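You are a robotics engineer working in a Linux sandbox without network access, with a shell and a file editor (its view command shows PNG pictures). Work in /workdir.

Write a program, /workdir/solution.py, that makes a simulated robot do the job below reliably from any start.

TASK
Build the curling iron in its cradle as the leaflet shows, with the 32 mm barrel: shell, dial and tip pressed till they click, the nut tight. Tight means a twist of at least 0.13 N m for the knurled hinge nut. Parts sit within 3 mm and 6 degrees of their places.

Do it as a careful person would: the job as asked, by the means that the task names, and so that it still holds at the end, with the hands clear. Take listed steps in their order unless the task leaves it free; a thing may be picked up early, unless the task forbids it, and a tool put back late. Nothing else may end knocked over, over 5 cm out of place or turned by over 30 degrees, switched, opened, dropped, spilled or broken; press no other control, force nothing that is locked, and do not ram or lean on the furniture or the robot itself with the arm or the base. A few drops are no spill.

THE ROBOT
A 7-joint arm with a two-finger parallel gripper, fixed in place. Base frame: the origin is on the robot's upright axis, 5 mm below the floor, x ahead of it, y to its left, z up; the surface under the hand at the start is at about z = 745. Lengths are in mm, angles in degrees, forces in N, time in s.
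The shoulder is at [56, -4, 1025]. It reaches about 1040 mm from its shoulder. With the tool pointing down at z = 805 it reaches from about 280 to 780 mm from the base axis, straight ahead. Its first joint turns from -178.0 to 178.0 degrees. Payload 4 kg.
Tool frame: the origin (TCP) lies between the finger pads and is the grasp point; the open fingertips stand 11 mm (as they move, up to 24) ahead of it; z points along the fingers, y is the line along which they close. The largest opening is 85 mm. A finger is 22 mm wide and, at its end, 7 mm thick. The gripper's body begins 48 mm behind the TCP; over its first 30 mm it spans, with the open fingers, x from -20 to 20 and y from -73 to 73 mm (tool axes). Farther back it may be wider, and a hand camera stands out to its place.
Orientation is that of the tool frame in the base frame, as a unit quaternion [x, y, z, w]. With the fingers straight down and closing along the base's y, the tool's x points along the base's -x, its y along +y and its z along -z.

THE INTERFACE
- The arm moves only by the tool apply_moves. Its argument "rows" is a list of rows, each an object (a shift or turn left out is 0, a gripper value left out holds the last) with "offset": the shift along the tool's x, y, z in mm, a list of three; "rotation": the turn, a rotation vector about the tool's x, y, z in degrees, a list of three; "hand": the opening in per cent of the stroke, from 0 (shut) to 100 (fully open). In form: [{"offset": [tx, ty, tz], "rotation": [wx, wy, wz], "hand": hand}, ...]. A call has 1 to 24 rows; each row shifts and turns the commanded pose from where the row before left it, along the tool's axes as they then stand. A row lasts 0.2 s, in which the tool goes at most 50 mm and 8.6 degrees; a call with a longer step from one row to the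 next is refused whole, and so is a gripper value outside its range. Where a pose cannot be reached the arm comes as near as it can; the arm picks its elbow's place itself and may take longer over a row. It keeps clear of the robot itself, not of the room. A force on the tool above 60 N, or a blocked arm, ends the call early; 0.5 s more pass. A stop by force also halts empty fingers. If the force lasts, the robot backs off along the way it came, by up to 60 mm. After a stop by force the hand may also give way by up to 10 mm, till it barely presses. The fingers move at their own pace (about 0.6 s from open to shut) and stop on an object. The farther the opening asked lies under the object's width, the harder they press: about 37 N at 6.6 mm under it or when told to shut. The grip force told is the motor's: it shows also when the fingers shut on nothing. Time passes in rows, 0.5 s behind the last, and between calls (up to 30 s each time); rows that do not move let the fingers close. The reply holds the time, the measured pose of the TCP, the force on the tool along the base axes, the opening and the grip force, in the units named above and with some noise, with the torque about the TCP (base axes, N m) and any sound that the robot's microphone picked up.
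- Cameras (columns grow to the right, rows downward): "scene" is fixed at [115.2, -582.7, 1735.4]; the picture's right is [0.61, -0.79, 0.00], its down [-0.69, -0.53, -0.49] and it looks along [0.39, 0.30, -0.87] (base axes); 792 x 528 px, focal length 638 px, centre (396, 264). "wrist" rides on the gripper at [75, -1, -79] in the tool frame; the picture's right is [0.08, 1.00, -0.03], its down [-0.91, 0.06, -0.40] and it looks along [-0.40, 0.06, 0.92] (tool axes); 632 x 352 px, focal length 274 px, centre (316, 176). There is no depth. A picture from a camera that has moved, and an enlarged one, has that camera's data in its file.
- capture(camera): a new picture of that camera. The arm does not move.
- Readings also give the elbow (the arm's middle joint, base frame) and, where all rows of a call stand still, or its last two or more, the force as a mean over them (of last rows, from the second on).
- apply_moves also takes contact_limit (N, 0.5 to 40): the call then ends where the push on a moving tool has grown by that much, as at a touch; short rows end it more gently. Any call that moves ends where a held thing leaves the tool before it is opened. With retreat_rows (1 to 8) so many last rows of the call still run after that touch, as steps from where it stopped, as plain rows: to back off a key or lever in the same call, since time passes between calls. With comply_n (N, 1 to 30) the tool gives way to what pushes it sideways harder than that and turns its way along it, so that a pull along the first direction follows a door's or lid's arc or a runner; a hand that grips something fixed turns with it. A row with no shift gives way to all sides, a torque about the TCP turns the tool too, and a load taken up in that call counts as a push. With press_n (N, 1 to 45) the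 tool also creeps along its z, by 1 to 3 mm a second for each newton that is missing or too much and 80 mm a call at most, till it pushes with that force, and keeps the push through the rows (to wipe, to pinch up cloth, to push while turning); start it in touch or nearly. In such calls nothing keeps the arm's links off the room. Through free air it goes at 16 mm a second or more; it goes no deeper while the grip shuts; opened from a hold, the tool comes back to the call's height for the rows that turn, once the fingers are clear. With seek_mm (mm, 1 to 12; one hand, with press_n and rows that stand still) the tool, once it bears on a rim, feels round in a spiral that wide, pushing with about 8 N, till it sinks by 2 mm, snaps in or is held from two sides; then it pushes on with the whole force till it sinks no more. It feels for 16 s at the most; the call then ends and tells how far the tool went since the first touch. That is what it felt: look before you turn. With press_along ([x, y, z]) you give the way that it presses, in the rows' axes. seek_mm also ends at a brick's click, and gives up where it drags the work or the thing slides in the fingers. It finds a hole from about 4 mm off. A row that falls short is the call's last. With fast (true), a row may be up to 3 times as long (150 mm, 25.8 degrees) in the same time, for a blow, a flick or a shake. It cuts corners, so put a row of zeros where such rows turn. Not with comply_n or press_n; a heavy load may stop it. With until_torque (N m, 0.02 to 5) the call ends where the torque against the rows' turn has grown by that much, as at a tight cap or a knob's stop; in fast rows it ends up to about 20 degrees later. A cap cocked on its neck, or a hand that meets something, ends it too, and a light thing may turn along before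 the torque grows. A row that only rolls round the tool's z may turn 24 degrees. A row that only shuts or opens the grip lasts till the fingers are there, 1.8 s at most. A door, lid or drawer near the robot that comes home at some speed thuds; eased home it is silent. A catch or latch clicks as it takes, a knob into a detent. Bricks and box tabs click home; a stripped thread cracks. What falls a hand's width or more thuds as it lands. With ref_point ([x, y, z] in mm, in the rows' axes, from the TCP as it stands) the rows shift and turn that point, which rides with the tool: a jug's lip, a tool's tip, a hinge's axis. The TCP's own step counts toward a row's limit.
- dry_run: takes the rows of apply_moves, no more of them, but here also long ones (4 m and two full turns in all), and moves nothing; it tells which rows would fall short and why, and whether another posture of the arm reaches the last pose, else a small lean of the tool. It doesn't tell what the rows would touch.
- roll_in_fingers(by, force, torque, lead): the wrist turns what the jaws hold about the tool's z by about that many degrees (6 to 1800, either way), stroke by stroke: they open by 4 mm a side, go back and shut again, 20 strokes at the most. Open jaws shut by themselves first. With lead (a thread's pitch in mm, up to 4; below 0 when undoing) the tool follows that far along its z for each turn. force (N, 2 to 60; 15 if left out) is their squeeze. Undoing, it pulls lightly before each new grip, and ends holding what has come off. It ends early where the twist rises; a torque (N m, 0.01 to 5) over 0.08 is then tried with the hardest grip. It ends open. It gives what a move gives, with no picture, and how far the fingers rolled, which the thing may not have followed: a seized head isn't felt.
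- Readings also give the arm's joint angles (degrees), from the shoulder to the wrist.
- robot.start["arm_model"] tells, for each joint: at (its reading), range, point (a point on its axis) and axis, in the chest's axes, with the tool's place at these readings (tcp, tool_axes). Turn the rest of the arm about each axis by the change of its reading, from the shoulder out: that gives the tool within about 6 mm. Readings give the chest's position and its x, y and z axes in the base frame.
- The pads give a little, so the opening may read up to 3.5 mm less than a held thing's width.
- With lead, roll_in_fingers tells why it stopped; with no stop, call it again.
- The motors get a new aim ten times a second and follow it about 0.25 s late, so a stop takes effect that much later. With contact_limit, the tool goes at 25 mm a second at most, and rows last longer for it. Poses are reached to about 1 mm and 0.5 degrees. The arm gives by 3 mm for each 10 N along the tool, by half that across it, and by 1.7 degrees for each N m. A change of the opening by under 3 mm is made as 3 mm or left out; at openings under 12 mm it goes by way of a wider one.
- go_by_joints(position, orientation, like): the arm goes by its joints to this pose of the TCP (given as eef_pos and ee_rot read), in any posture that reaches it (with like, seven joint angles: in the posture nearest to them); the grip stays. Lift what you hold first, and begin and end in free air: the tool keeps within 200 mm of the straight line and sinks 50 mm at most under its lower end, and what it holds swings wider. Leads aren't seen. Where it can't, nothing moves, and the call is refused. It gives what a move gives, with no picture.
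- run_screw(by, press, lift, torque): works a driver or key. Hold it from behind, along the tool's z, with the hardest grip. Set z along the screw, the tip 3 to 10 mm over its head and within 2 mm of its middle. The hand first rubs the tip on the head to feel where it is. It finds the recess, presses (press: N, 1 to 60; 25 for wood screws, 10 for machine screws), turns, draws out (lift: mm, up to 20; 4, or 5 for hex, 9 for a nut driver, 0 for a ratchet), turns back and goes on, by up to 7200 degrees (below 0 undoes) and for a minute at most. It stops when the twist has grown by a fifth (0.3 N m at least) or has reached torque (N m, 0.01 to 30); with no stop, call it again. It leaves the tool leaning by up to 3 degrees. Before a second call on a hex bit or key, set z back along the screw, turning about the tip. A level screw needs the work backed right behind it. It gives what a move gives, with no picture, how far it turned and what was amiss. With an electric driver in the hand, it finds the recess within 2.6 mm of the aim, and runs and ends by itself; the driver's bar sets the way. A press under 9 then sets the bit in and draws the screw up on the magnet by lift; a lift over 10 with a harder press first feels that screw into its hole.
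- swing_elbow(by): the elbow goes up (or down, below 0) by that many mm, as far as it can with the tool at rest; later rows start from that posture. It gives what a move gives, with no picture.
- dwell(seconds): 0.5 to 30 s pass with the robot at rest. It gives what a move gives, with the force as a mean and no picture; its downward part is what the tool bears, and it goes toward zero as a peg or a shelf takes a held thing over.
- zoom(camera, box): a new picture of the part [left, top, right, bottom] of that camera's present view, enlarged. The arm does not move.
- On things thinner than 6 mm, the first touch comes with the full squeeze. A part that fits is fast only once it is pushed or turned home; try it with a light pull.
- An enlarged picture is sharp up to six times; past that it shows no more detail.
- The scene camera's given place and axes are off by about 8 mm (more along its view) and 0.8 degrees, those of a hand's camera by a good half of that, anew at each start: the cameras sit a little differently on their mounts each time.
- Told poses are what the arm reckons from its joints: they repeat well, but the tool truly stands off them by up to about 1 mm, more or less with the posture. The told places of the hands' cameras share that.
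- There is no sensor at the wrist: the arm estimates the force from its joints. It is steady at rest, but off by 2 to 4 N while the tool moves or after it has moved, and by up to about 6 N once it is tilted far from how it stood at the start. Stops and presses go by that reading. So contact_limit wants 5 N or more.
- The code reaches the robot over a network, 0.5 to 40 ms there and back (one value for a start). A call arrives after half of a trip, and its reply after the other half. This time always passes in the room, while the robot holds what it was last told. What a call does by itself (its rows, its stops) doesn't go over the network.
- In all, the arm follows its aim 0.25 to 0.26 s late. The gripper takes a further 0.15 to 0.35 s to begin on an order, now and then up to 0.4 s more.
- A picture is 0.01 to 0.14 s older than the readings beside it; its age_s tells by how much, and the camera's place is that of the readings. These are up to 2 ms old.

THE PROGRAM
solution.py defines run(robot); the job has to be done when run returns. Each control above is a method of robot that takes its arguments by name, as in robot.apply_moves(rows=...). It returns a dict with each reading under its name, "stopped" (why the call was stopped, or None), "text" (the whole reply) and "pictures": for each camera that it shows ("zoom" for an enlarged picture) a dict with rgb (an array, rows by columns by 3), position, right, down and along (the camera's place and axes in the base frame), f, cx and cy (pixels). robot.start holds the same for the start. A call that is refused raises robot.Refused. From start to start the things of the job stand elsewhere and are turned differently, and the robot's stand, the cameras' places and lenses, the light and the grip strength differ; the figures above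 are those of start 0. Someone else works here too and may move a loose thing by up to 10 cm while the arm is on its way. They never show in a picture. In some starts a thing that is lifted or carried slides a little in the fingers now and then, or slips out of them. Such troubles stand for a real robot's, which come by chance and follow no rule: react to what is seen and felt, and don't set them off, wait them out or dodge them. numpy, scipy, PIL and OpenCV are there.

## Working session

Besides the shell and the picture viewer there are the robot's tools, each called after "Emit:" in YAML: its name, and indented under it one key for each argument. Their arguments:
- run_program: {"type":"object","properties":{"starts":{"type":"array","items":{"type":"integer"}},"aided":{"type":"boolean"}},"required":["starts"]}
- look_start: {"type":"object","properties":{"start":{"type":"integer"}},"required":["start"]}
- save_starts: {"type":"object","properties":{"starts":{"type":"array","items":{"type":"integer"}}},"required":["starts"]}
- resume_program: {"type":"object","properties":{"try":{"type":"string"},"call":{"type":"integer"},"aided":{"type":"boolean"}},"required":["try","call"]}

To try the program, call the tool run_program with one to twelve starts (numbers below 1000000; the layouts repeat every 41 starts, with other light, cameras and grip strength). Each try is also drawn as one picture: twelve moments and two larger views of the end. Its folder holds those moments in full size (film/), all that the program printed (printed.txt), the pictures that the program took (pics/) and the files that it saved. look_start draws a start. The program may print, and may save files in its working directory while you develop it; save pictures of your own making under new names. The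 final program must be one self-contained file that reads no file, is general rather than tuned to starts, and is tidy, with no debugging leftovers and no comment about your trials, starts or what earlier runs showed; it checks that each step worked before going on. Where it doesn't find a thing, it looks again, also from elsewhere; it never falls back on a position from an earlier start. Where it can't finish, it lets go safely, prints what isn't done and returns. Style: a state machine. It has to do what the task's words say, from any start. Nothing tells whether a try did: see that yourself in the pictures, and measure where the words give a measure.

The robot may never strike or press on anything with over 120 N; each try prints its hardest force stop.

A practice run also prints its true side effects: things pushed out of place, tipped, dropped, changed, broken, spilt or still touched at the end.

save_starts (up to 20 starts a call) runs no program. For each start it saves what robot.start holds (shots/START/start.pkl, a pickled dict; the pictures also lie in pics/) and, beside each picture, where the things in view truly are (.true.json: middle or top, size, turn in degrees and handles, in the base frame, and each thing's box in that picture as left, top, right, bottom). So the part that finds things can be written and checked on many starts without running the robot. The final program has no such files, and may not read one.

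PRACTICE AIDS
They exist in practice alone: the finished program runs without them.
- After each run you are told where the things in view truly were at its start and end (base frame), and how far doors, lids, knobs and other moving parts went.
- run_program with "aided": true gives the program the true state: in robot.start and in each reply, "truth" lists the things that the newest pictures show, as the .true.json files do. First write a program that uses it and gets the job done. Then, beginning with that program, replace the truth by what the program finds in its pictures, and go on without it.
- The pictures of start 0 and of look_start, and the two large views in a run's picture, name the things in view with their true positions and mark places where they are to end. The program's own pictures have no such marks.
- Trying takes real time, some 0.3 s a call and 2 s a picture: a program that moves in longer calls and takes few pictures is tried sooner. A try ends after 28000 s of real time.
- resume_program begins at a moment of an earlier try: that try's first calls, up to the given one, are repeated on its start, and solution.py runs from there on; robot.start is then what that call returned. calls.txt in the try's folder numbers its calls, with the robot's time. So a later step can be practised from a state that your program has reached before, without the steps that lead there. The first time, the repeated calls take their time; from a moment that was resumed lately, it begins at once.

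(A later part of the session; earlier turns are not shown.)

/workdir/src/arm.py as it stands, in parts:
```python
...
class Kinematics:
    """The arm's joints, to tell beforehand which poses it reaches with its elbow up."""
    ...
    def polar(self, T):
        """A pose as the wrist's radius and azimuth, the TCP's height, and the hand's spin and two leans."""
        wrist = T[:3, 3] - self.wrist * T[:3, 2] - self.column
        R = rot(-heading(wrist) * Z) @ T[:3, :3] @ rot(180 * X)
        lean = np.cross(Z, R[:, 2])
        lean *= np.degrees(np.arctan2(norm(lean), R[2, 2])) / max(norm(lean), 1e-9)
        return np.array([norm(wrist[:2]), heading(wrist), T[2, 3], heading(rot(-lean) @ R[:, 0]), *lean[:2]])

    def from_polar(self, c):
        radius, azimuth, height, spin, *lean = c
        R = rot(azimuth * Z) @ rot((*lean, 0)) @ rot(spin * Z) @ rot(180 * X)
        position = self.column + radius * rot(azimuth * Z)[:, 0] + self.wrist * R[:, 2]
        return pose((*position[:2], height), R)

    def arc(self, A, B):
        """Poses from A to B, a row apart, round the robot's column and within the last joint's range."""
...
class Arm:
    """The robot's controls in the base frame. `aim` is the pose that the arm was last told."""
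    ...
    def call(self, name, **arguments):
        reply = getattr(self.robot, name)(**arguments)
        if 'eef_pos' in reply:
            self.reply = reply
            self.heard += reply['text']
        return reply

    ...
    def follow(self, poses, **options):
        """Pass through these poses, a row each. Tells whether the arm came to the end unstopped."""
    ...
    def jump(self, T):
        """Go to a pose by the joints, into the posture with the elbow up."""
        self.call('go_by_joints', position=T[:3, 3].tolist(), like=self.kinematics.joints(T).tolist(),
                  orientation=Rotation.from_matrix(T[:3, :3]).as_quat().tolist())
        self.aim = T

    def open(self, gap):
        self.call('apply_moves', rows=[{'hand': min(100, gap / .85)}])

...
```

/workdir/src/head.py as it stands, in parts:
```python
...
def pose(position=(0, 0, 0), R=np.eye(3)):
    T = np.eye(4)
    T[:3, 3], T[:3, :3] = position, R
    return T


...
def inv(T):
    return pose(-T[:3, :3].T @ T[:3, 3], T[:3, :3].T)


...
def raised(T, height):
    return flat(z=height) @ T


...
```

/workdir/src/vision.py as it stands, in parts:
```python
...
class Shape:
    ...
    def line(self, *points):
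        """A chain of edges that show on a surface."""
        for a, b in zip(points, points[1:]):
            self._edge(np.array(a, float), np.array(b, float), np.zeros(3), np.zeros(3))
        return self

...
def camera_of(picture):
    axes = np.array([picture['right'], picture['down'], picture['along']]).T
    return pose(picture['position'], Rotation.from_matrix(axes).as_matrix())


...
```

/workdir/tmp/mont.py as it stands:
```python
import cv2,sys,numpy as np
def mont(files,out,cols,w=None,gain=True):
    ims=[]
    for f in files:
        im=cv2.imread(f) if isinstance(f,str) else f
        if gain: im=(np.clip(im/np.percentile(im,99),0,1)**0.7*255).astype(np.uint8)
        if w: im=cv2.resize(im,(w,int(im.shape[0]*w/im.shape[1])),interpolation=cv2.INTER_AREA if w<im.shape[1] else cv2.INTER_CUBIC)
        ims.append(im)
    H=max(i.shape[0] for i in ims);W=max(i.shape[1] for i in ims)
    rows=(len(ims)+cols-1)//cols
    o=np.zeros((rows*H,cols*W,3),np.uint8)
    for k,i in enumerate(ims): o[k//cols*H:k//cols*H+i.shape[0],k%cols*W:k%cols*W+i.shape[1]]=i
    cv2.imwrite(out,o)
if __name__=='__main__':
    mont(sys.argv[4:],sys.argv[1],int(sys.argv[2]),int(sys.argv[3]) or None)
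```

```bash
cd /workdir && python3 tmp/mont.py tmp/a.png 3 660 shots/{5,6,8,10,13,19}/pics/000_scene.png; cat runs/006_start14/solution.py | tail -60; python3 -c "
import json;print(json.load(open('shots/14/pics/000_scene.true.json')))" | cut -c1-3500
```

```text
        return T @ self.T0, np.array(P), np.array(A)
    def ik(self, T, q):
        q = np.array(q, float)
        for _ in range(80):
            F, P, A = self.fk(q)
            e = np.r_[T[:3, 3] - F[:3, 3], 300 * cv2.Rodrigues(T[:3, :3] @ F[:3, :3].T)[0].ravel()]
            if np.linalg.norm(e) < .05: return q
            J = np.vstack([np.cross(A, F[:3, 3] - P).T, 300 * A.T])
            W = np.array([1, 1, .2, 1, 1, 1, 1.])
            dq = W * (J.T @ np.linalg.solve((J * W) @ J.T + 25 * np.eye(6), e))
            q += np.degrees(dq) * min(1, .4 / np.abs(dq).max())
        return None
    def seed(self, T):
        w = T[:3, 3] - 310 * T[:3, 2]
        az = np.degrees(np.arctan2(w[1], w[0] - 60))
        yaw = np.degrees(np.arctan2(T[1, 0], T[0, 0]))
        return np.array([az, 35, 0, 70, 0, 75, wrap(yaw - az)])

class Arm:
    def __init__(self, robot):
        self.robot = robot; self.r = robot.start; self.kin = Kin(robot.start); self.log = []; self.n=0; self.cmd=self.T
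    def call(self, name, **kw):
        t = time.time()
        r = getattr(self.robot, name)(**kw)
        self.dt = time.time() - t; self.n+=1
        if 'eef_pos' in r: self.r = r
        return r
    @property
    def T(self):
        return pose(self.r['eef_pos'], Rot.from_quat(self.r['ee_rot']).as_matrix())
    def show(self, tag=''):
        r = self.r
        print(self.n,tag, 't', r['clock'], 'dt %.1f' % self.dt, r['eef_pos'], r['ee_rot'], 'F', r['ft_force'], 'M', r['moment'], 'gap', r['finger_gap'], r['gripper_force'], r['joint angles'], r['stopped'], list(r.get('pictures', {})))
    def rows(self, A, B, step=45, turn=8, n=1):
        w = rotvec(A[:3, :3].T @ B[:3, :3]); d = B[:3, 3] - A[:3, 3]
        n = int(max(n, np.ceil(np.linalg.norm(d) / step), np.ceil(np.linalg.norm(w) / turn)))
        return [{'offset': ((A[:3, :3] @ rot(w * i / n)).T @ d / n).tolist(), 'rotation': (w / n).tolist()} for i in range(n)]
    def line(self, T, step=45, turn=8, rest=0, **kw):
        rows = self.rows(self.cmd, T, step, turn) + [{}] * rest; self.cmd=T.copy()
        for i in range(0, len(rows), 24):
            r = self.call('apply_moves', rows=rows[i:i + 24], **kw)
            if r['stopped']:
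                self.cmd=self.T; break
        return r
    def jump(self, T):
        q = self.kin.ik(T, self.kin.seed(T)); self.cmd=T.copy()
        return self.call('go_by_joints', position=T[:3, 3].tolist(), orientation=Rot.from_matrix(T[:3, :3]).as_quat().tolist(), like=q.tolist())
    def snap(self, box=None, tag=''):
        r = self.call('capture', camera='wrist') if box is None else self.call('zoom', camera='wrist', box=[int(b) for b in box])
        p = dict(list(r['pictures'].values())[0]); p['T'] = self.T; p['gap'] = self.r['finger_gap']; p['tag'] = tag; p['q']=self.r['joint angles']; p['truth']=r.get('truth')
        self.log.append(p)
        return r
def run(robot):
    a=Arm(robot)
    for i,az in enumerate(range(-100,61,20)):
        T=down((60+520*np.cos(np.radians(az)),520*np.sin(np.radians(az)),1080),az-90)
        a.jump(T) if i==0 else a.line(T)
        a.snap(tag='survey')
    for b in ([0,176,316,352],[316,176,632,352]): a.snap(b,'fingers')
    pickle.dump(a.log,open('log.pkl','wb'))
{'time_s': 0.0, 'things': [{'name': 'lower handle shell', 'centre': [537.0, -378.0, 763.0], 'size': [198.0, 36.0, 49.0], 'yaw': -85.0, 'tilt': 0, 'foot_top_z': [738.0, 787.0], 'box': [382, 149, 414, 195]}, {'name': 'medium barrel', 'centre': [494.0, 256.0, 755.0], 'size': [33.0, 38.0, 197.0], 'yaw': 84.0, 'tilt': 90, 'foot_top_z': [738.0, 772.0], 'box': [251, 315, 326, 402]}, {'name': 'control board', 'centre': [286.0, -389.0, 756.0], 'size': [109.0, 24.0, 36.0], 'yaw': -150.0, 'tilt': 0, 'foot_top_z': [738.0, 774.0], 'box': [469, 183, 514, 198]}, {'name': 'cord swivel', 'centre': [443.0, -406.0, 747.0], 'size': [52.0, 24.0, 18.0], 'yaw': 39.0, 'tilt': 1, 'foot_top_z': [738.0, 756.0], 'box': [424, 168, 446, 179]}, {'name': 'power button', 'centre': [388.0, 424.0, 748.0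], 'size': [17.0, 17.0, 19.0], 'yaw': -167.0, 'tilt': 0, 'foot_top_z': [738.0, 757.0], 'box': [291, 457, 303, 472]}, {'name': 'iron clamp', 'centre': [385.0, -132.0, 752.0], 'size': [320.0, 72.0, 27.0], 'yaw': 91.0, 'tilt': 0, 'foot_top_z': [738.0, 765.0], 'box': [379, 202, 455, 290]}, {'name': 'upper handle shell', 'centre': [301.0, -514.0, 747.0], 'size': [170.0, 36.0, 17.0], 'yaw': -167.0, 'tilt': 0, 'foot_top_z': [738.0, 755.0], 'box': [465, 157, 530, 174]}, {'name': 'heat dial', 'centre': [355.0, -403.0, 745.0], 'size': [22.0, 22.0, 14.0], 'yaw': 147.0, 'tilt': 0, 'foot_top_z': [738.0, 752.0], 'box': [462, 178, 471, 187]}, {'name': 'knurled hinge nut', 'centre': [413.0, 93.0, 745.0], 'size': [22.0, 22.0, 14.0], 'yaw': 130.0, 'tilt': 0, 'foot_top_z': [738.0, 752.0], 'box': [362, 304, 374, 315]}, {'name': 'cool tip', 'centre': [398.0, 364.0, 754.0], 'size': [31.0, 31.0, 26.0], 'yaw': 175.0, 'tilt': 90, 'foot_top_z': [738.0, 769.0], 'box': [298, 413, 321, 438]}, {'name': 'leaflet', 'centre': [785.0, -172.0, 871.0], 'size': [420.0, 193.0, 265.0], 'yaw': -102.0, 'tilt': 0, 'foot_top_z': [738.0, 1004.0], 'box': [160, 58, 356, 257]}]}
```

View /workdir/tmp/a.png

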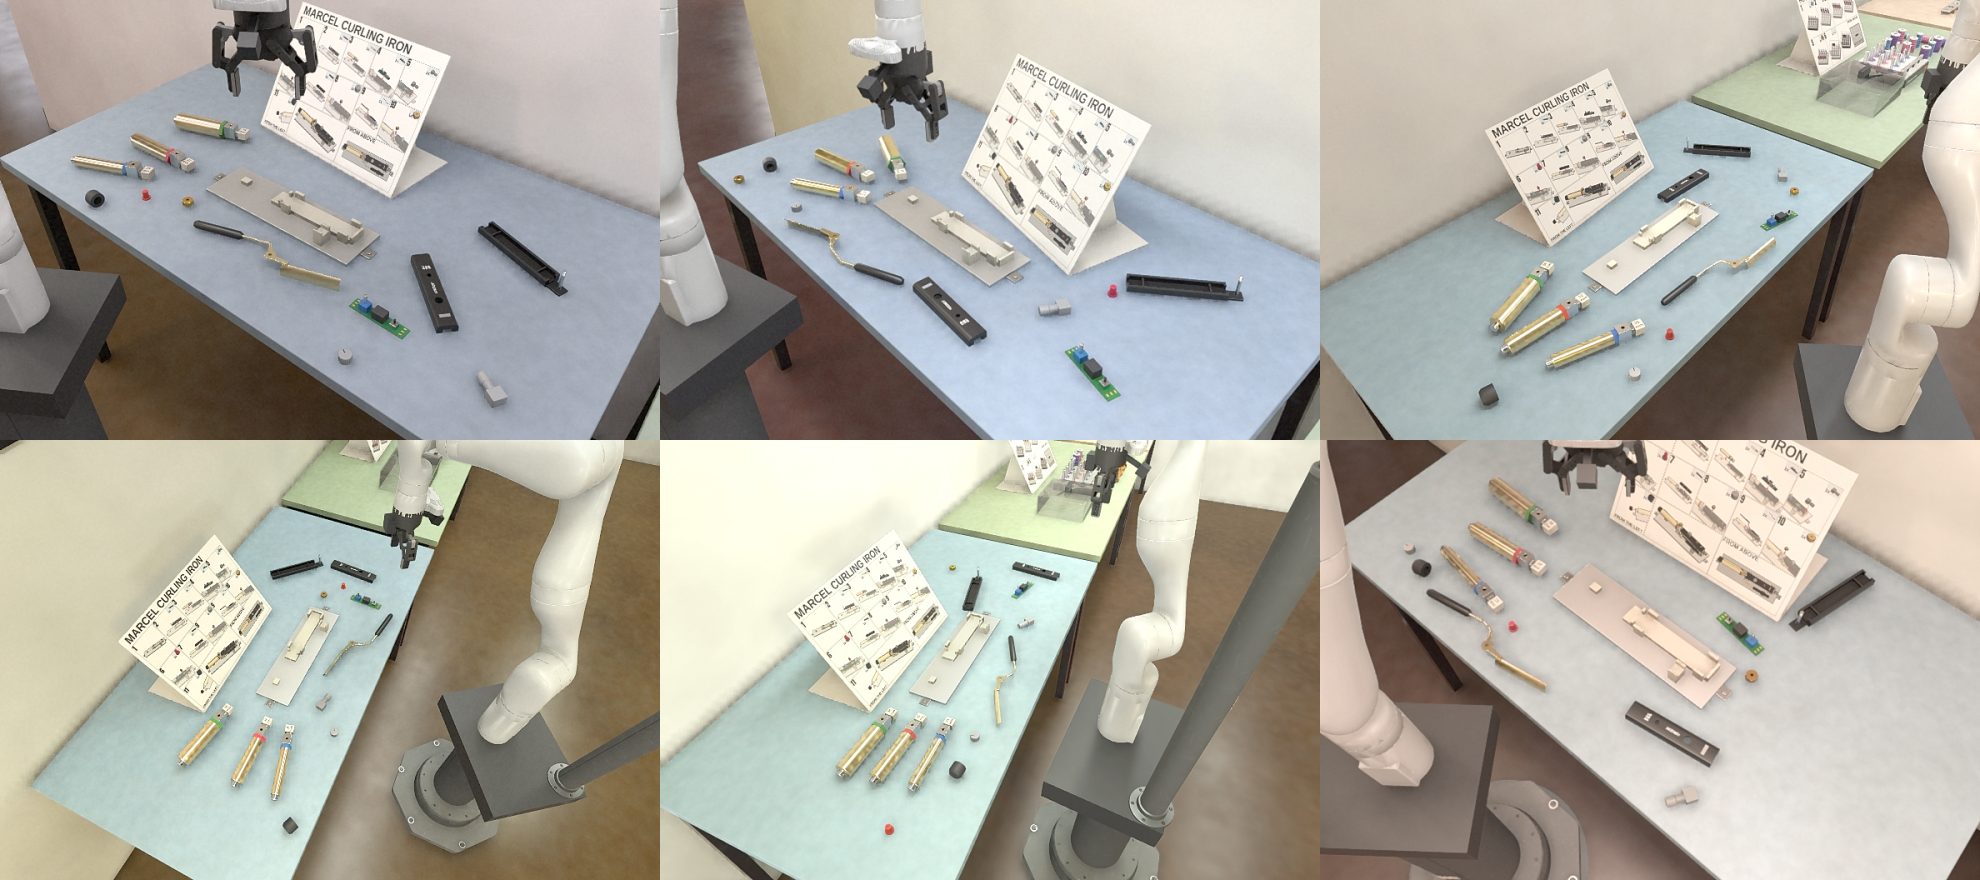

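```bash
cd /workdir && cat > tmp/s0.py <<'E'
exec(open('/workdir/tmp/d.py').read())
for s in range(20):
    st=pickle.load(open(f'shots/{s}/start.pkl','rb'));k=Kinematics(st)
    T=pose(st['eef_pos'],Rotation.from_quat(st['ee_rot']).as_matrix())
    p=st['pictures']['wrist'];M=inv(T)@camera_of(p)
    th=json.load(open(f'shots/{s}/pics/000_scene.true.json'))['things']
    L=[t for t in th if t['name']=='leaflet']
    print(s,k.polar(T).round(),np.round(st['joint angles']),k.column.round(),round(p['f']),M[:3,3].round(),M[:3,2],L and (L[0]['centre'],L[0]['yaw']))
print(k.range,k.points,k.wrist)
E
python3 tmp/s0.py
cat > tmp/x4.py <<'E'

def run(robot):
    a=Arm(robot);k=a.kinematics;out=[]
    for i,az in enumerate(range(60,-101,-20)):
        T=k.from_polar((520,az,1080,-90,0,0))
        a.jump(T) if i==0 else a.follow(k.arc(a.aim,T))
        r=a.call('capture',camera='wrist')
        out.append(dict(r['pictures']['wrist'],T=a.pose,gap=a.gap,truth=r.get('truth'),q=a.reply['joint angles'],clock=a.reply['clock']))
    print(out[0]['clock'],out[-1]['clock'],out[-1]['q'])
    pickle.dump(out,open('survey.pkl','wb'))
E
cat src/head.py src/vision.py src/models.py src/arm.py src/dev.py tmp/x4.py > solution.py
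```

```text
0 [ 420.   -4. 1078. -176.    0.   -0.] [-48.  32. -75.  81.  30.  90. 155.] [60.  0.  0.] 274 [ 76.  -1. -79.] [-0.4   0.06  0.92] []
1 [ 423.  -56. 1084. -124.    0.    0.] [ -56.   15.    0.   81.   -0.   83. -124.] [60. -0.  0.] 323 [ 82.  -5. -77.] [-0.36 -0.04  0.93] []
2 [ 409.  -34. 1098. -146.   -0.   -0.] [ -11.   14.   30.   83.   -7.   86. -139.] [60.  0.  0.] 312 [ 83.   3. -81.] [-0.37 -0.05  0.93] []
3 [ 425.  -58. 1010. -122.    0.    0.] [ -58.   18.    0.   92.   -0.   70. -122.] [60. -0.  0.] 302 [ 86.   4. -80.] [-0.45  0.07  0.89] []
4 [ 392. -109. 1062.  -71.   -0.    0.] [-109.   12.   -0.   90.    0.   78.  -71.] [60. -0.  0.] 323 [ 86.   5. -83.] [-0.37  0.06  0.93] []
5 [ 443.  -68. 1089. -112.   -0.    0.] [ -53.   18.   22.   78.   -6.   86. -106.] [60.  0.  0.] 315 [ 86.   3. -81.] [-0.44 -0.04  0.9 ] []
6 [ 399.  -36. 1002. -144.    0.    0.] [ -20.   15.   20.   98.   -6.   68. -138.] [60. -0.  0.] 339 [ 79.  -0. -80.] [-0.42  0.06  0.9 ] ([646.0, -366.0, 872.0], -118.0)
7 [ 487.  -22.  989. -158.    0.    0.] [   4.   30.   42.   83.  -20.   74. -140.] [60.  0.  0.] 309 [ 84.  -1. -83.] [-0.41 -0.01  0.91] ([642.0, -520.0, 865.0], -123.0)
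8 [ 478. -112. 1035.  -68.    0.   -0.] [-98.  24.  22.  79.  -9.  79. -60.] [60.  0.  0.] 276 [ 85.  -1. -82.] [-0.5   0.02  0.87] []
9 [ 486.  -20. 1024. -160.    0.   -0.] [   6.   29.   42.   79.  -19.   80. -144.] [60. -0.  0.] 282 [ 81.  -1. -80.] [-0.38  0.06  0.92] ([847.0, -129.0, 865.0], -113.0)
10 [ 470.  -67. 1027. -114.    0.   -0.] [ -66.   23.    0.   81.   -0.   76. -113.] [60. -0.  0.] 288 [ 79.  -4. -80.] [-0.49 -0.03  0.87] []
11 [ 432.  -65. 1088. -115.    0.    0.] [ -50.   16.   21.   80.   -6.   85. -110.] [60.  0.  0.] 312 [ 77.   4. -79.] [-0.38  0.05  0.92] []
12 [ 491.  -31.  992. -149.    0.    0.] [ -14.   28.   27.   82.  -13.   73. -138.] [60.  0.  0.] 278 [ 80.   1. -76.] [-0.4   0.03  0.92] ([554.0, -610.0, 872.0], -138.0)
13 [ 427.  -60. 1102. -120.    0.    0.] [ -44.   16.   22.   78.   -6.   87. -114.] [60. -0.  0.] 343 [ 83.   5. -82.] [-0.47 -0.05  0.88] []
14 [ 494.  -35. 1039. -145.   -0.   -0.] [ -18.   27.   29.   75.  -13.   81. -134.] [60. -0.  0.] 294 [ 76.  -4. -76.] [-0.49 -0.04  0.87] ([785.0, -172.0, 871.0], -102.0)
15 [ 400.    8. 1097.  172.    0.   -0.] [-40.  36. -89.  82.  36.  96. 136.] [60. -0.  0.] 283 [ 77.  -6. -80.] [-0.47  0.01  0.88] []
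16 [ 437.  -52. 1080. -128.    0.    0.] [ -34.   18.   24.   80.   -7.   84. -121.] [60.  0.  0.] 321 [ 77.   5. -81.] [-0.39  0.06  0.92] []
17 [ 416.  -46. 1061. -134.   -0.   -0.] [ -46.   15.    1.   86.   -0.   79. -133.] [60.  0.  0.] 324 [ 78.   6. -79.] [-0.44  0.06  0.9 ] []
18 [ 390.  -58. 1093. -122.   -0.   -0.] [ -57.   11.    1.   86.   -0.   83. -122.] [60. -0.  0.] 335 [ 82.  -0. -78.] [-0.45  0.07  0.89] []
19 [ 464.  -44. 1046. -136.    0.    0.] [ -31.   22.   20.   80.   -8.   79. -129.] [60.  0.  0.] 341 [ 83.  -5. -78.] [-0.49  0.03  0.87] ([558.0, -534.0, 869.0], -126.0)
[[-175.  175.]
 [-126.  126.]
 [-175.  175.]
 [   2.  145.]
 [-175.  175.]
 [-117.  117.]
 [-175.  175.]] [[  59.9    0.1  896.2]
 [  57.1   -4.5 1024.6]
 [ 121.4  -50.4 1219.7]
 [ 193.8  -86.7 1414. ]
 [ 327.1 -242.1 1374.5]
 [ 392.6 -323.  1354.9]
 [ 392.7 -322.9 1187.4]] 309.4999769050004
```

```bash
cd /workdir && cat > tmp/x4.py <<'E'

def run(robot):
    a=Arm(robot);k=a.kinematics;out=[]
    a.line(raised(a.aim,1080-a.aim[2,3]))
    a.jump(k.from_polar((470,np.clip(k.polar(a.pose)[1],-40,0),1080,-90,0,0)))
    for i,az in enumerate(range(60,-101,-20)):
        a.follow(k.arc(a.aim,k.from_polar((520,az,1080,-90,0,0))))
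        r=a.call('capture',camera='wrist')
        out.append(dict(r['pictures']['wrist'],T=a.pose,gap=a.gap,truth=r.get('truth'),q=a.reply['joint angles'],clock=a.reply['clock']))
    print(out[0]['clock'],out[-1]['clock'],[o['q'][2] for o in out])
    pickle.dump(out,open('survey.pkl','wb'))
E
cat src/head.py src/vision.py src/models.py src/arm.py src/dev.py tmp/x4.py > solution.py
```

```text
(no output)
```

Emit:
run_program:
  starts: [0]
  aided: true

```text
start 0: the program ran to its end; ended at 33 s after 20 calls; force stops 0; side effects: none; picture: runs/017_start0/film.png
truly, at the start (base frame, mm): lower handle shell middle [649.0, -542.0, 769.0], turned -119.0 degrees; medium barrel middle [582.0, 131.0, 761.0], turned 78.0 degrees; control board middle [417.0, -504.0, 763.0], turned -121.0 degrees; cord swivel middle [647.0, -274.0, 754.0], turned 130.0 degrees; power button middle [549.0, -446.0, 754.0], turned 54.0 degrees; iron clamp middle [392.0, -220.0, 758.0], turned -77.0 degrees; upper handle shell middle [498.0, -545.0, 753.0], turned -114.0 degrees; heat dial middle [640.0, 15.0, 752.0], turned 147.0 degrees; knurled hinge nut middle [487.0, 310.0, 752.0], turned 162.0 degrees; cool tip middle [453.0, 186.0, 760.0], turned -147.0 degrees; thin barrel middle [526.0, 175.0, 760.0], turned 82.0 degrees
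truly, at the end (base frame, mm): lower handle shell middle [649.0, -542.0, 769.0], turned -119.0 degrees; medium barrel middle [582.0, 131.0, 761.0], turned 78.0 degrees; control board middle [417.0, -504.0, 763.0], turned -121.0 degrees; cord swivel middle [647.0, -274.0, 754.0], turned 130.0 degrees; power button middle [549.0, -446.0, 754.0], turned 54.0 degrees; iron clamp middle [392.0, -220.0, 758.0], turned -77.0 degrees; upper handle shell middle [498.0, -545.0, 753.0], turned -114.0 degrees; heat dial middle [640.0, 15.0, 752.0], turned 147.0 degrees; knurled hinge nut middle [487.0, 310.0, 752.0], turned 162.0 degrees; cool tip middle [453.0, 186.0, 760.0], turned -147.0 degrees
18.0 32.8 [-19.9, -13.0, -7.9, -0.3, 4.8, 12.2, 19.5, 24.7, 31.9]
```

Emit:
run_program:
  starts: [1,2,3,4,5,6,7,8,9,10]
  aided: true

```text
start 1: the program ran to its end; ended at 23 s after 21 calls; force stops 0; side effects: none; picture: runs/018_start1/film.png
truly, at the start (base frame, mm): lower handle shell middle [555.0, -524.0, 765.0], turned 100.0 degrees; medium barrel middle [517.0, 282.0, 757.0], turned 91.0 degrees; control board middle [397.0, -456.0, 758.0], turned 124.0 degrees; cord swivel middle [324.0, -371.0, 749.0], turned -83.0 degrees; power button middle [399.0, 121.0, 750.0], turned -108.0 degrees; iron clamp middle [377.0, -111.0, 754.0], turned 107.0 degrees; upper handle shell middle [725.0, -413.0, 749.0], turned -129.0 degrees; heat dial middle [377.0, 191.0, 747.0], turned -119.0 degrees; knurled hinge nut middle [444.0, -369.0, 747.0], turned 62.0 degrees; cool tip middle [341.0, 275.0, 756.0], turned -139.0 degrees
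truly, at the end (base frame, mm): lower handle shell middle [555.0, -524.0, 765.0], turned 100.0 degrees; medium barrel middle [517.0, 282.0, 757.0], turned 91.0 degrees; control board middle [397.0, -456.0, 758.0], turned 124.0 degrees; cord swivel middle [324.0, -371.0, 749.0], turned -83.0 degrees; power button middle [399.0, 121.0, 750.0], turned -108.0 degrees; iron clamp middle [377.0, -111.0, 754.0], turned 107.0 degrees; upper handle shell middle [725.0, -413.0, 749.0], turned -129.0 degrees; heat dial middle [377.0, 191.0, 747.0], turned -119.0 degrees; knurled hinge nut middle [444.0, -369.0, 747.0], turned 62.0 degrees; cool tip middle [341.0, 275.0, 756.0], turned -139.0 degrees
9.7 23.1 [-31.5, -27.0, -19.4, -13.3, -8.6, -0.8, 5.2, 11.1, 16.9]

start 2: the program ran to its end; ended at 22 s after 20 calls; force stops 0; side effects: none; picture: runs/018_start2/film.png
truly, at the start (base frame, mm): lower handle shell middle [357.0, -253.0, 763.0], turned -27.0 degrees; medium barrel middle [485.0, 352.0, 755.0], turned 91.0 degrees; control board middle [376.0, -341.0, 756.0], turned -44.0 degrees; cord swivel middle [512.0, -389.0, 747.0], turned -114.0 degrees; power button middle [462.0, 499.0, 748.0], turned -158.0 degrees; iron clamp middle [307.0, 35.0, 752.0], turned -85.0 degrees; upper handle shell middle [376.0, -559.0, 747.0], turned -157.0 degrees; heat dial middle [439.0, 143.0, 745.0], turned -97.0 degrees; knurled hinge nut middle [588.0, -192.0, 745.0], turned -18.0 degrees; cool tip middle [348.0, 448.0, 754.0], turned -143.0 degrees
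truly, at the end (base frame, mm): lower handle shell middle [357.0, -253.0, 763.0], turned -27.0 degrees; medium barrel middle [485.0, 352.0, 755.0], turned 91.0 degrees; control board middle [376.0, -341.0, 756.0], turned -44.0 degrees; cord swivel middle [512.0, -389.0, 747.0], turned -114.0 degrees; power button middle [462.0, 499.0, 748.0], turned -158.0 degrees; iron clamp middle [307.0, 35.0, 752.0], turned -85.0 degrees; upper handle shell middle [376.0, -559.0, 747.0], turned -157.0 degrees; heat dial middle [439.0, 143.0, 745.0], turned -97.0 degrees; knurled hinge nut middle [588.0, -192.0, 745.0], turned -18.0 degrees; cool tip middle [348.0, 448.0, 754.0], turned -143.0 degrees
9.7 22.0 [-28.8, -22.1, -16.5, -10.9, -5.1, 2.9, 8.4, 14.4, 22.6]

start 3: the program ran to its end; ended at 23 s after 21 calls; force stops 0; side effects: none; picture: runs/018_start3/film.png
truly, at the start (base frame, mm): lower handle shell middle [355.0, -708.0, 757.0], turned -11.0 degrees; medium barrel middle [636.0, -7.0, 749.0], turned 49.0 degrees; control board middle [318.0, -511.0, 750.0], turned -2.0 degrees; cord swivel middle [415.0, -104.0, 741.0], turned -51.0 degrees; power button middle [136.0, -463.0, 742.0], turned 93.0 degrees; iron clamp middle [290.0, -321.0, 746.0], turned -112.0 degrees; upper handle shell middle [463.0, -563.0, 741.0], turned -149.0 degrees; heat dial middle [274.0, -211.0, 739.0], turned -101.0 degrees; knurled hinge nut middle [235.0, -502.0, 739.0], turned -24.0 degrees; cool tip middle [577.0, 169.0, 748.0], turned 156.0 degrees
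truly, at the end (base frame, mm): lower handle shell middle [355.0, -708.0, 757.0], turned -11.0 degrees; medium barrel middle [636.0, -7.0, 749.0], turned 49.0 degrees; control board middle [318.0, -511.0, 750.0], turned -2.0 degrees; cord swivel middle [415.0, -104.0, 741.0], turned -51.0 degrees; power button middle [136.0, -463.0, 742.0], turned 93.0 degrees; iron clamp middle [290.0, -321.0, 746.0], turned -112.0 degrees; upper handle shell middle [463.0, -563.0, 741.0], turned -149.0 degrees; heat dial middle [274.0, -211.0, 739.0], turned -101.0 degrees; knurled hinge nut middle [235.0, -502.0, 739.0], turned -24.0 degrees
9.3 23.0 [-32.0, -25.2, -20.4, -14.6, -8.4, -2.8, 5.1, 10.8, 16.9]

start 4: the program ran to its end; ended at 25 s after 21 calls; force stops 0; side effects: none; picture: runs/018_start4/film.png
truly, at the start (base frame, mm): lower handle shell middle [323.0, -603.0, 763.0], turned -107.0 degrees; medium barrel middle [516.0, -159.0, 755.0], turned 48.0 degrees; control board middle [190.0, -719.0, 756.0], turned 68.0 degrees; cord swivel middle [125.0, -641.0, 747.0], turned -130.0 degrees; power button middle [499.0, 23.0, 748.0], turned 180.0 degrees; iron clamp middle [164.0, -348.0, 752.0], turned 55.0 degrees; upper handle shell middle [226.0, -796.0, 747.0], turned -117.0 degrees; heat dial middle [86.0, -689.0, 746.0], turned -33.0 degrees; knurled hinge nut middle [237.0, -361.0, 746.0], turned 161.0 degrees; cool tip middle [362.0, -68.0, 754.0], turned 176.0 degrees
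truly, at the end (base frame, mm): lower handle shell middle [323.0, -603.0, 763.0], turned -107.0 degrees; medium barrel middle [516.0, -159.0, 755.0], turned 48.0 degrees; control board middle [190.0, -719.0, 756.0], turned 68.0 degrees; cord swivel middle [125.0, -641.0, 747.0], turned -130.0 degrees; power button middle [499.0, 23.0, 748.0], turned 180.0 degrees; iron clamp middle [164.0, -348.0, 752.0], turned 55.0 degrees; upper handle shell middle [226.0, -796.0, 747.0], turned -117.0 degrees; heat dial middle [86.0, -689.0, 746.0], turned -33.0 degrees; knurled hinge nut middle [237.0, -361.0, 746.0], turned 161.0 degrees; cool tip middle [362.0, -68.0, 754.0], turned 176.0 degrees
11.0 24.7 [-31.3, -26.4, -21.3, -15.4, -7.1, -1.6, 4.1, 10.3, 18.5]

start 5: the program ran to its end; ended at 24 s after 21 calls; force stops 0; side effects: none; picture: runs/018_start5/film.png
truly, at the start (base frame, mm): lower handle shell middle [279.0, -845.0, 769.0], turned 38.0 degrees; medium barrel middle [534.0, -82.0, 762.0], turned 61.0 degrees; control board middle [110.0, -596.0, 763.0], turned -124.0 degrees; cord swivel middle [-12.0, -763.0, 754.0], turned 26.0 degrees; power button middle [383.0, -101.0, 754.0], turned -63.0 degrees; iron clamp middle [237.0, -378.0, 758.0], turned 76.0 degrees; upper handle shell middle [176.0, -684.0, 753.0], turned -165.0 degrees; heat dial middle [21.0, -549.0, 752.0], turned -152.0 degrees; knurled hinge nut middle [370.0, -194.0, 752.0], turned -9.0 degrees; cool tip middle [351.0, -5.0, 760.0], turned 169.0 degrees
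truly, at the end (base frame, mm): lower handle shell middle [279.0, -845.0, 769.0], turned 38.0 degrees; medium barrel middle [534.0, -82.0, 762.0], turned 61.0 degrees; control board middle [110.0, -596.0, 763.0], turned -124.0 degrees; cord swivel middle [-12.0, -763.0, 754.0], turned 26.0 degrees; power button middle [383.0, -101.0, 754.0], turned -63.0 degrees; iron clamp middle [237.0, -378.0, 758.0], turned 76.0 degrees; upper handle shell middle [176.0, -684.0, 753.0], turned -165.0 degrees; heat dial middle [21.0, -549.0, 752.0], turned -152.0 degrees; knurled hinge nut middle [370.0, -194.0, 752.0], turned -9.0 degrees; cool tip middle [351.0, -5.0, 760.0], turned 169.0 degrees
9.0 23.8 [-31.6, -27.0, -19.6, -13.9, -8.2, -2.7, 5.2, 11.4, 17.2]

start 6: the program ran to its end; ended at 22 s after 20 calls; force stops 0; side effects: none; picture: runs/018_start6/film.png
truly, at the start (base frame, mm): lower handle shell middle [532.0, -698.0, 764.0], turned 114.0 degrees; medium barrel middle [534.0, 119.0, 756.0], turned 85.0 degrees; control board middle [281.0, -638.0, 757.0], turned -119.0 degrees; cord swivel middle [368.0, -529.0, 748.0], turned 135.0 degrees; power button middle [462.0, -595.0, 749.0], turned -21.0 degrees; iron clamp middle [295.0, -104.0, 753.0], turned -83.0 degrees; upper handle shell middle [271.0, -378.0, 748.0], turned 70.0 degrees; heat dial middle [357.0, 84.0, 747.0], turned 56.0 degrees; knurled hinge nut middle [368.0, 286.0, 747.0], turned 33.0 degrees; cool tip middle [446.0, 271.0, 755.0], turned 167.0 degrees; leaflet middle [646.0, -366.0, 872.0], turned -118.0 degrees; thin barrel middle [439.0, 68.0, 754.0], turned 103.0 degrees; thick barrel middle [621.0, 38.0, 759.0], turned 46.0 degrees
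truly, at the end (base frame, mm): lower handle shell middle [532.0, -698.0, 764.0], turned 114.0 degrees; control board middle [281.0, -638.0, 757.0], turned -119.0 degrees; cord swivel middle [368.0, -529.0, 748.0], turned 135.0 degrees; power button middle [462.0, -595.0, 749.0], turned -21.0 degrees; iron clamp middle [295.0, -104.0, 753.0], turned -83.0 degrees; upper handle shell middle [271.0, -378.0, 748.0], turned 70.0 degrees
9.5 22.1 [-31.8, -27.1, -19.6, -14.1, -8.2, -2.6, 5.3, 11.5, 17.7]

start 7: the program ran to its end; ended at 24 s after 20 calls; force stops 0; side effects: none; picture: runs/018_start7/film.png
truly, at the start (base frame, mm): lower handle shell middle [498.0, -455.0, 756.0], turned -116.0 degrees; medium barrel middle [534.0, -136.0, 748.0], turned 66.0 degrees; control board middle [49.0, -570.0, 750.0], turned -164.0 degrees; cord swivel middle [55.0, -672.0, 741.0], turned 9.0 degrees; power button middle [110.0, -628.0, 741.0], turned -98.0 degrees; iron clamp middle [219.0, -394.0, 745.0], turned 96.0 degrees; upper handle shell middle [303.0, -738.0, 740.0], turned -109.0 degrees; heat dial middle [334.0, -176.0, 739.0], turned -16.0 degrees; knurled hinge nut middle [349.0, -77.0, 739.0], turned -116.0 degrees; cool tip middle [434.0, 11.0, 747.0], turned -173.0 degrees; thick barrel middle [609.0, -231.0, 751.0], turned 43.0 degrees; thin barrel middle [508.0, -32.0, 747.0], turned 33.0 degrees; leaflet middle [642.0, -520.0, 865.0], turned -123.0 degrees
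truly, at the end (base frame, mm): lower handle shell middle [498.0, -455.0, 756.0], turned -116.0 degrees; medium barrel middle [534.0, -136.0, 748.0], turned 66.0 degrees; control board middle [49.0, -570.0, 750.0], turned -164.0 degrees; cord swivel middle [55.0, -672.0, 741.0], turned 9.0 degrees; power button middle [110.0, -628.0, 741.0], turned -98.0 degrees; iron clamp middle [219.0, -394.0, 745.0], turned 96.0 degrees; upper handle shell middle [303.0, -738.0, 740.0], turned -109.0 degrees; heat dial middle [334.0, -176.0, 739.0], turned -16.0 degrees; knurled hinge nut middle [349.0, -77.0, 739.0], turned -116.0 degrees; cool tip middle [434.0, 11.0, 747.0], turned -173.0 degrees
9.4 23.7 [-24.9, -19.9, -12.7, -7.0, 0.8, 5.2, 12.7, 18.6, 26.2]

start 8: the program ran to its end; ended at 23 s after 21 calls; force stops 0; side effects: none; picture: runs/018_start8/film.png
truly, at the start (base frame, mm): lower handle shell middle [291.0, -833.0, 765.0], turned 175.0 degrees; medium barrel middle [652.0, -142.0, 757.0], turned 47.0 degrees; control board middle [148.0, -510.0, 758.0], turned -142.0 degrees; cord swivel middle [116.0, -711.0, 749.0], turned -92.0 degrees; power button middle [409.0, -134.0, 750.0], turned -87.0 degrees; iron clamp middle [300.0, -317.0, 754.0], turned 49.0 degrees; upper handle shell middle [387.0, -647.0, 749.0], turned -131.0 degrees; heat dial middle [469.0, -40.0, 747.0], turned 109.0 degrees; knurled hinge nut middle [94.0, -630.0, 747.0], turned 97.0 degrees; cool tip middle [717.0, 22.0, 756.0], turned 149.0 degrees
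truly, at the end (base frame, mm): lower handle shell middle [291.0, -833.0, 765.0], turned 175.0 degrees; medium barrel middle [652.0, -142.0, 757.0], turned 47.0 degrees; control board middle [148.0, -510.0, 758.0], turned -142.0 degrees; cord swivel middle [116.0, -711.0, 749.0], turned -92.0 degrees; power button middle [409.0, -134.0, 750.0], turned -87.0 degrees; iron clamp middle [300.0, -317.0, 754.0], turned 49.0 degrees; upper handle shell middle [387.0, -647.0, 749.0], turned -131.0 degrees; heat dial middle [469.0, -40.0, 747.0], turned 109.0 degrees; knurled hinge nut middle [94.0, -630.0, 747.0], turned 97.0 degrees; cool tip middle [717.0, 22.0, 756.0], turned 149.0 degrees
10.3 22.9 [-31.0, -26.0, -20.4, -15.0, -9.1, -1.1, 4.7, 10.2, 18.4]

start 9: the program ran to its end; ended at 22 s after 20 calls; force stops 0; side effects: none; picture: runs/018_start9/film.png
truly, at the start (base frame, mm): lower handle shell middle [709.0, -463.0, 757.0], turned -71.0 degrees; medium barrel middle [631.0, 194.0, 749.0], turned 71.0 degrees; control board middle [321.0, -497.0, 750.0], turned -113.0 degrees; cord swivel middle [491.0, -129.0, 741.0], turned 41.0 degrees; power button middle [453.0, -303.0, 742.0], turned 65.0 degrees; iron clamp middle [399.0, -141.0, 746.0], turned -104.0 degrees; upper handle shell middle [468.0, -517.0, 741.0], turned 62.0 degrees; heat dial middle [688.0, 0.0, 739.0], turned 163.0 degrees; knurled hinge nut middle [314.0, -339.0, 739.0], turned 96.0 degrees; cool tip middle [526.0, 311.0, 748.0], turned -164.0 degrees; leaflet middle [847.0, -129.0, 865.0], turned -113.0 degrees; thin barrel middle [518.0, 188.0, 747.0], turned 42.0 degrees
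truly, at the end (base frame, mm): lower handle shell middle [709.0, -463.0, 757.0], turned -71.0 degrees; medium barrel middle [631.0, 194.0, 749.0], turned 71.0 degrees; control board middle [321.0, -497.0, 750.0], turned -113.0 degrees; cord swivel middle [491.0, -129.0, 741.0], turned 41.0 degrees; power button middle [453.0, -303.0, 742.0], turned 65.0 degrees; iron clamp middle [399.0, -141.0, 746.0], turned -104.0 degrees; upper handle shell middle [468.0, -517.0, 741.0], turned 62.0 degrees; heat dial middle [688.0, 0.0, 739.0], turned 163.0 degrees; knurled hinge nut middle [314.0, -339.0, 739.0], turned 96.0 degrees; cool tip middle [526.0, 311.0, 748.0], turned -164.0 degrees
9.0 21.7 [-24.3, -19.2, -11.9, -6.4, -1.1, 6.6, 12.1, 19.9, 25.3]

start 10: the program ran to its end; ended at 22 s after 21 calls; force stops 0; side effects: none; picture: runs/018_start10/film.png
truly, at the start (base frame, mm): lower handle shell middle [504.0, -723.0, 769.0], turned 10.0 degrees; medium barrel middle [722.0, -58.0, 761.0], turned 58.0 degrees; control board middle [296.0, -523.0, 762.0], turned 142.0 degrees; cord swivel middle [510.0, -168.0, 753.0], turned -135.0 degrees; power button middle [356.0, -607.0, 754.0], turned -118.0 degrees; iron clamp middle [359.0, -348.0, 758.0], turned -134.0 degrees; upper handle shell middle [305.0, -673.0, 753.0], turned 141.0 degrees; heat dial middle [499.0, -70.0, 751.0], turned 83.0 degrees; knurled hinge nut middle [433.0, -578.0, 751.0], turned 44.0 degrees; cool tip middle [650.0, 142.0, 760.0], turned 145.0 degrees
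truly, at the end (base frame, mm): lower handle shell middle [504.0, -723.0, 769.0], turned 10.0 degrees; medium barrel middle [722.0, -58.0, 761.0], turned 58.0 degrees; control board middle [296.0, -523.0, 762.0], turned 142.0 degrees; cord swivel middle [510.0, -168.0, 753.0], turned -135.0 degrees; power button middle [356.0, -607.0, 754.0], turned -118.0 degrees; iron clamp middle [359.0, -348.0, 758.0], turned -134.0 degrees; upper handle shell middle [305.0, -673.0, 753.0], turned 141.0 degrees; heat dial middle [499.0, -70.0, 751.0], turned 83.0 degrees; knurled hinge nut middle [433.0, -578.0, 751.0], turned 44.0 degrees; cool tip middle [650.0, 142.0, 760.0], turned 145.0 degrees
8.9 21.8 [-31.4, -26.5, -21.1, -15.3, -7.1, -1.2, 4.1, 10.6, 16.7]
```

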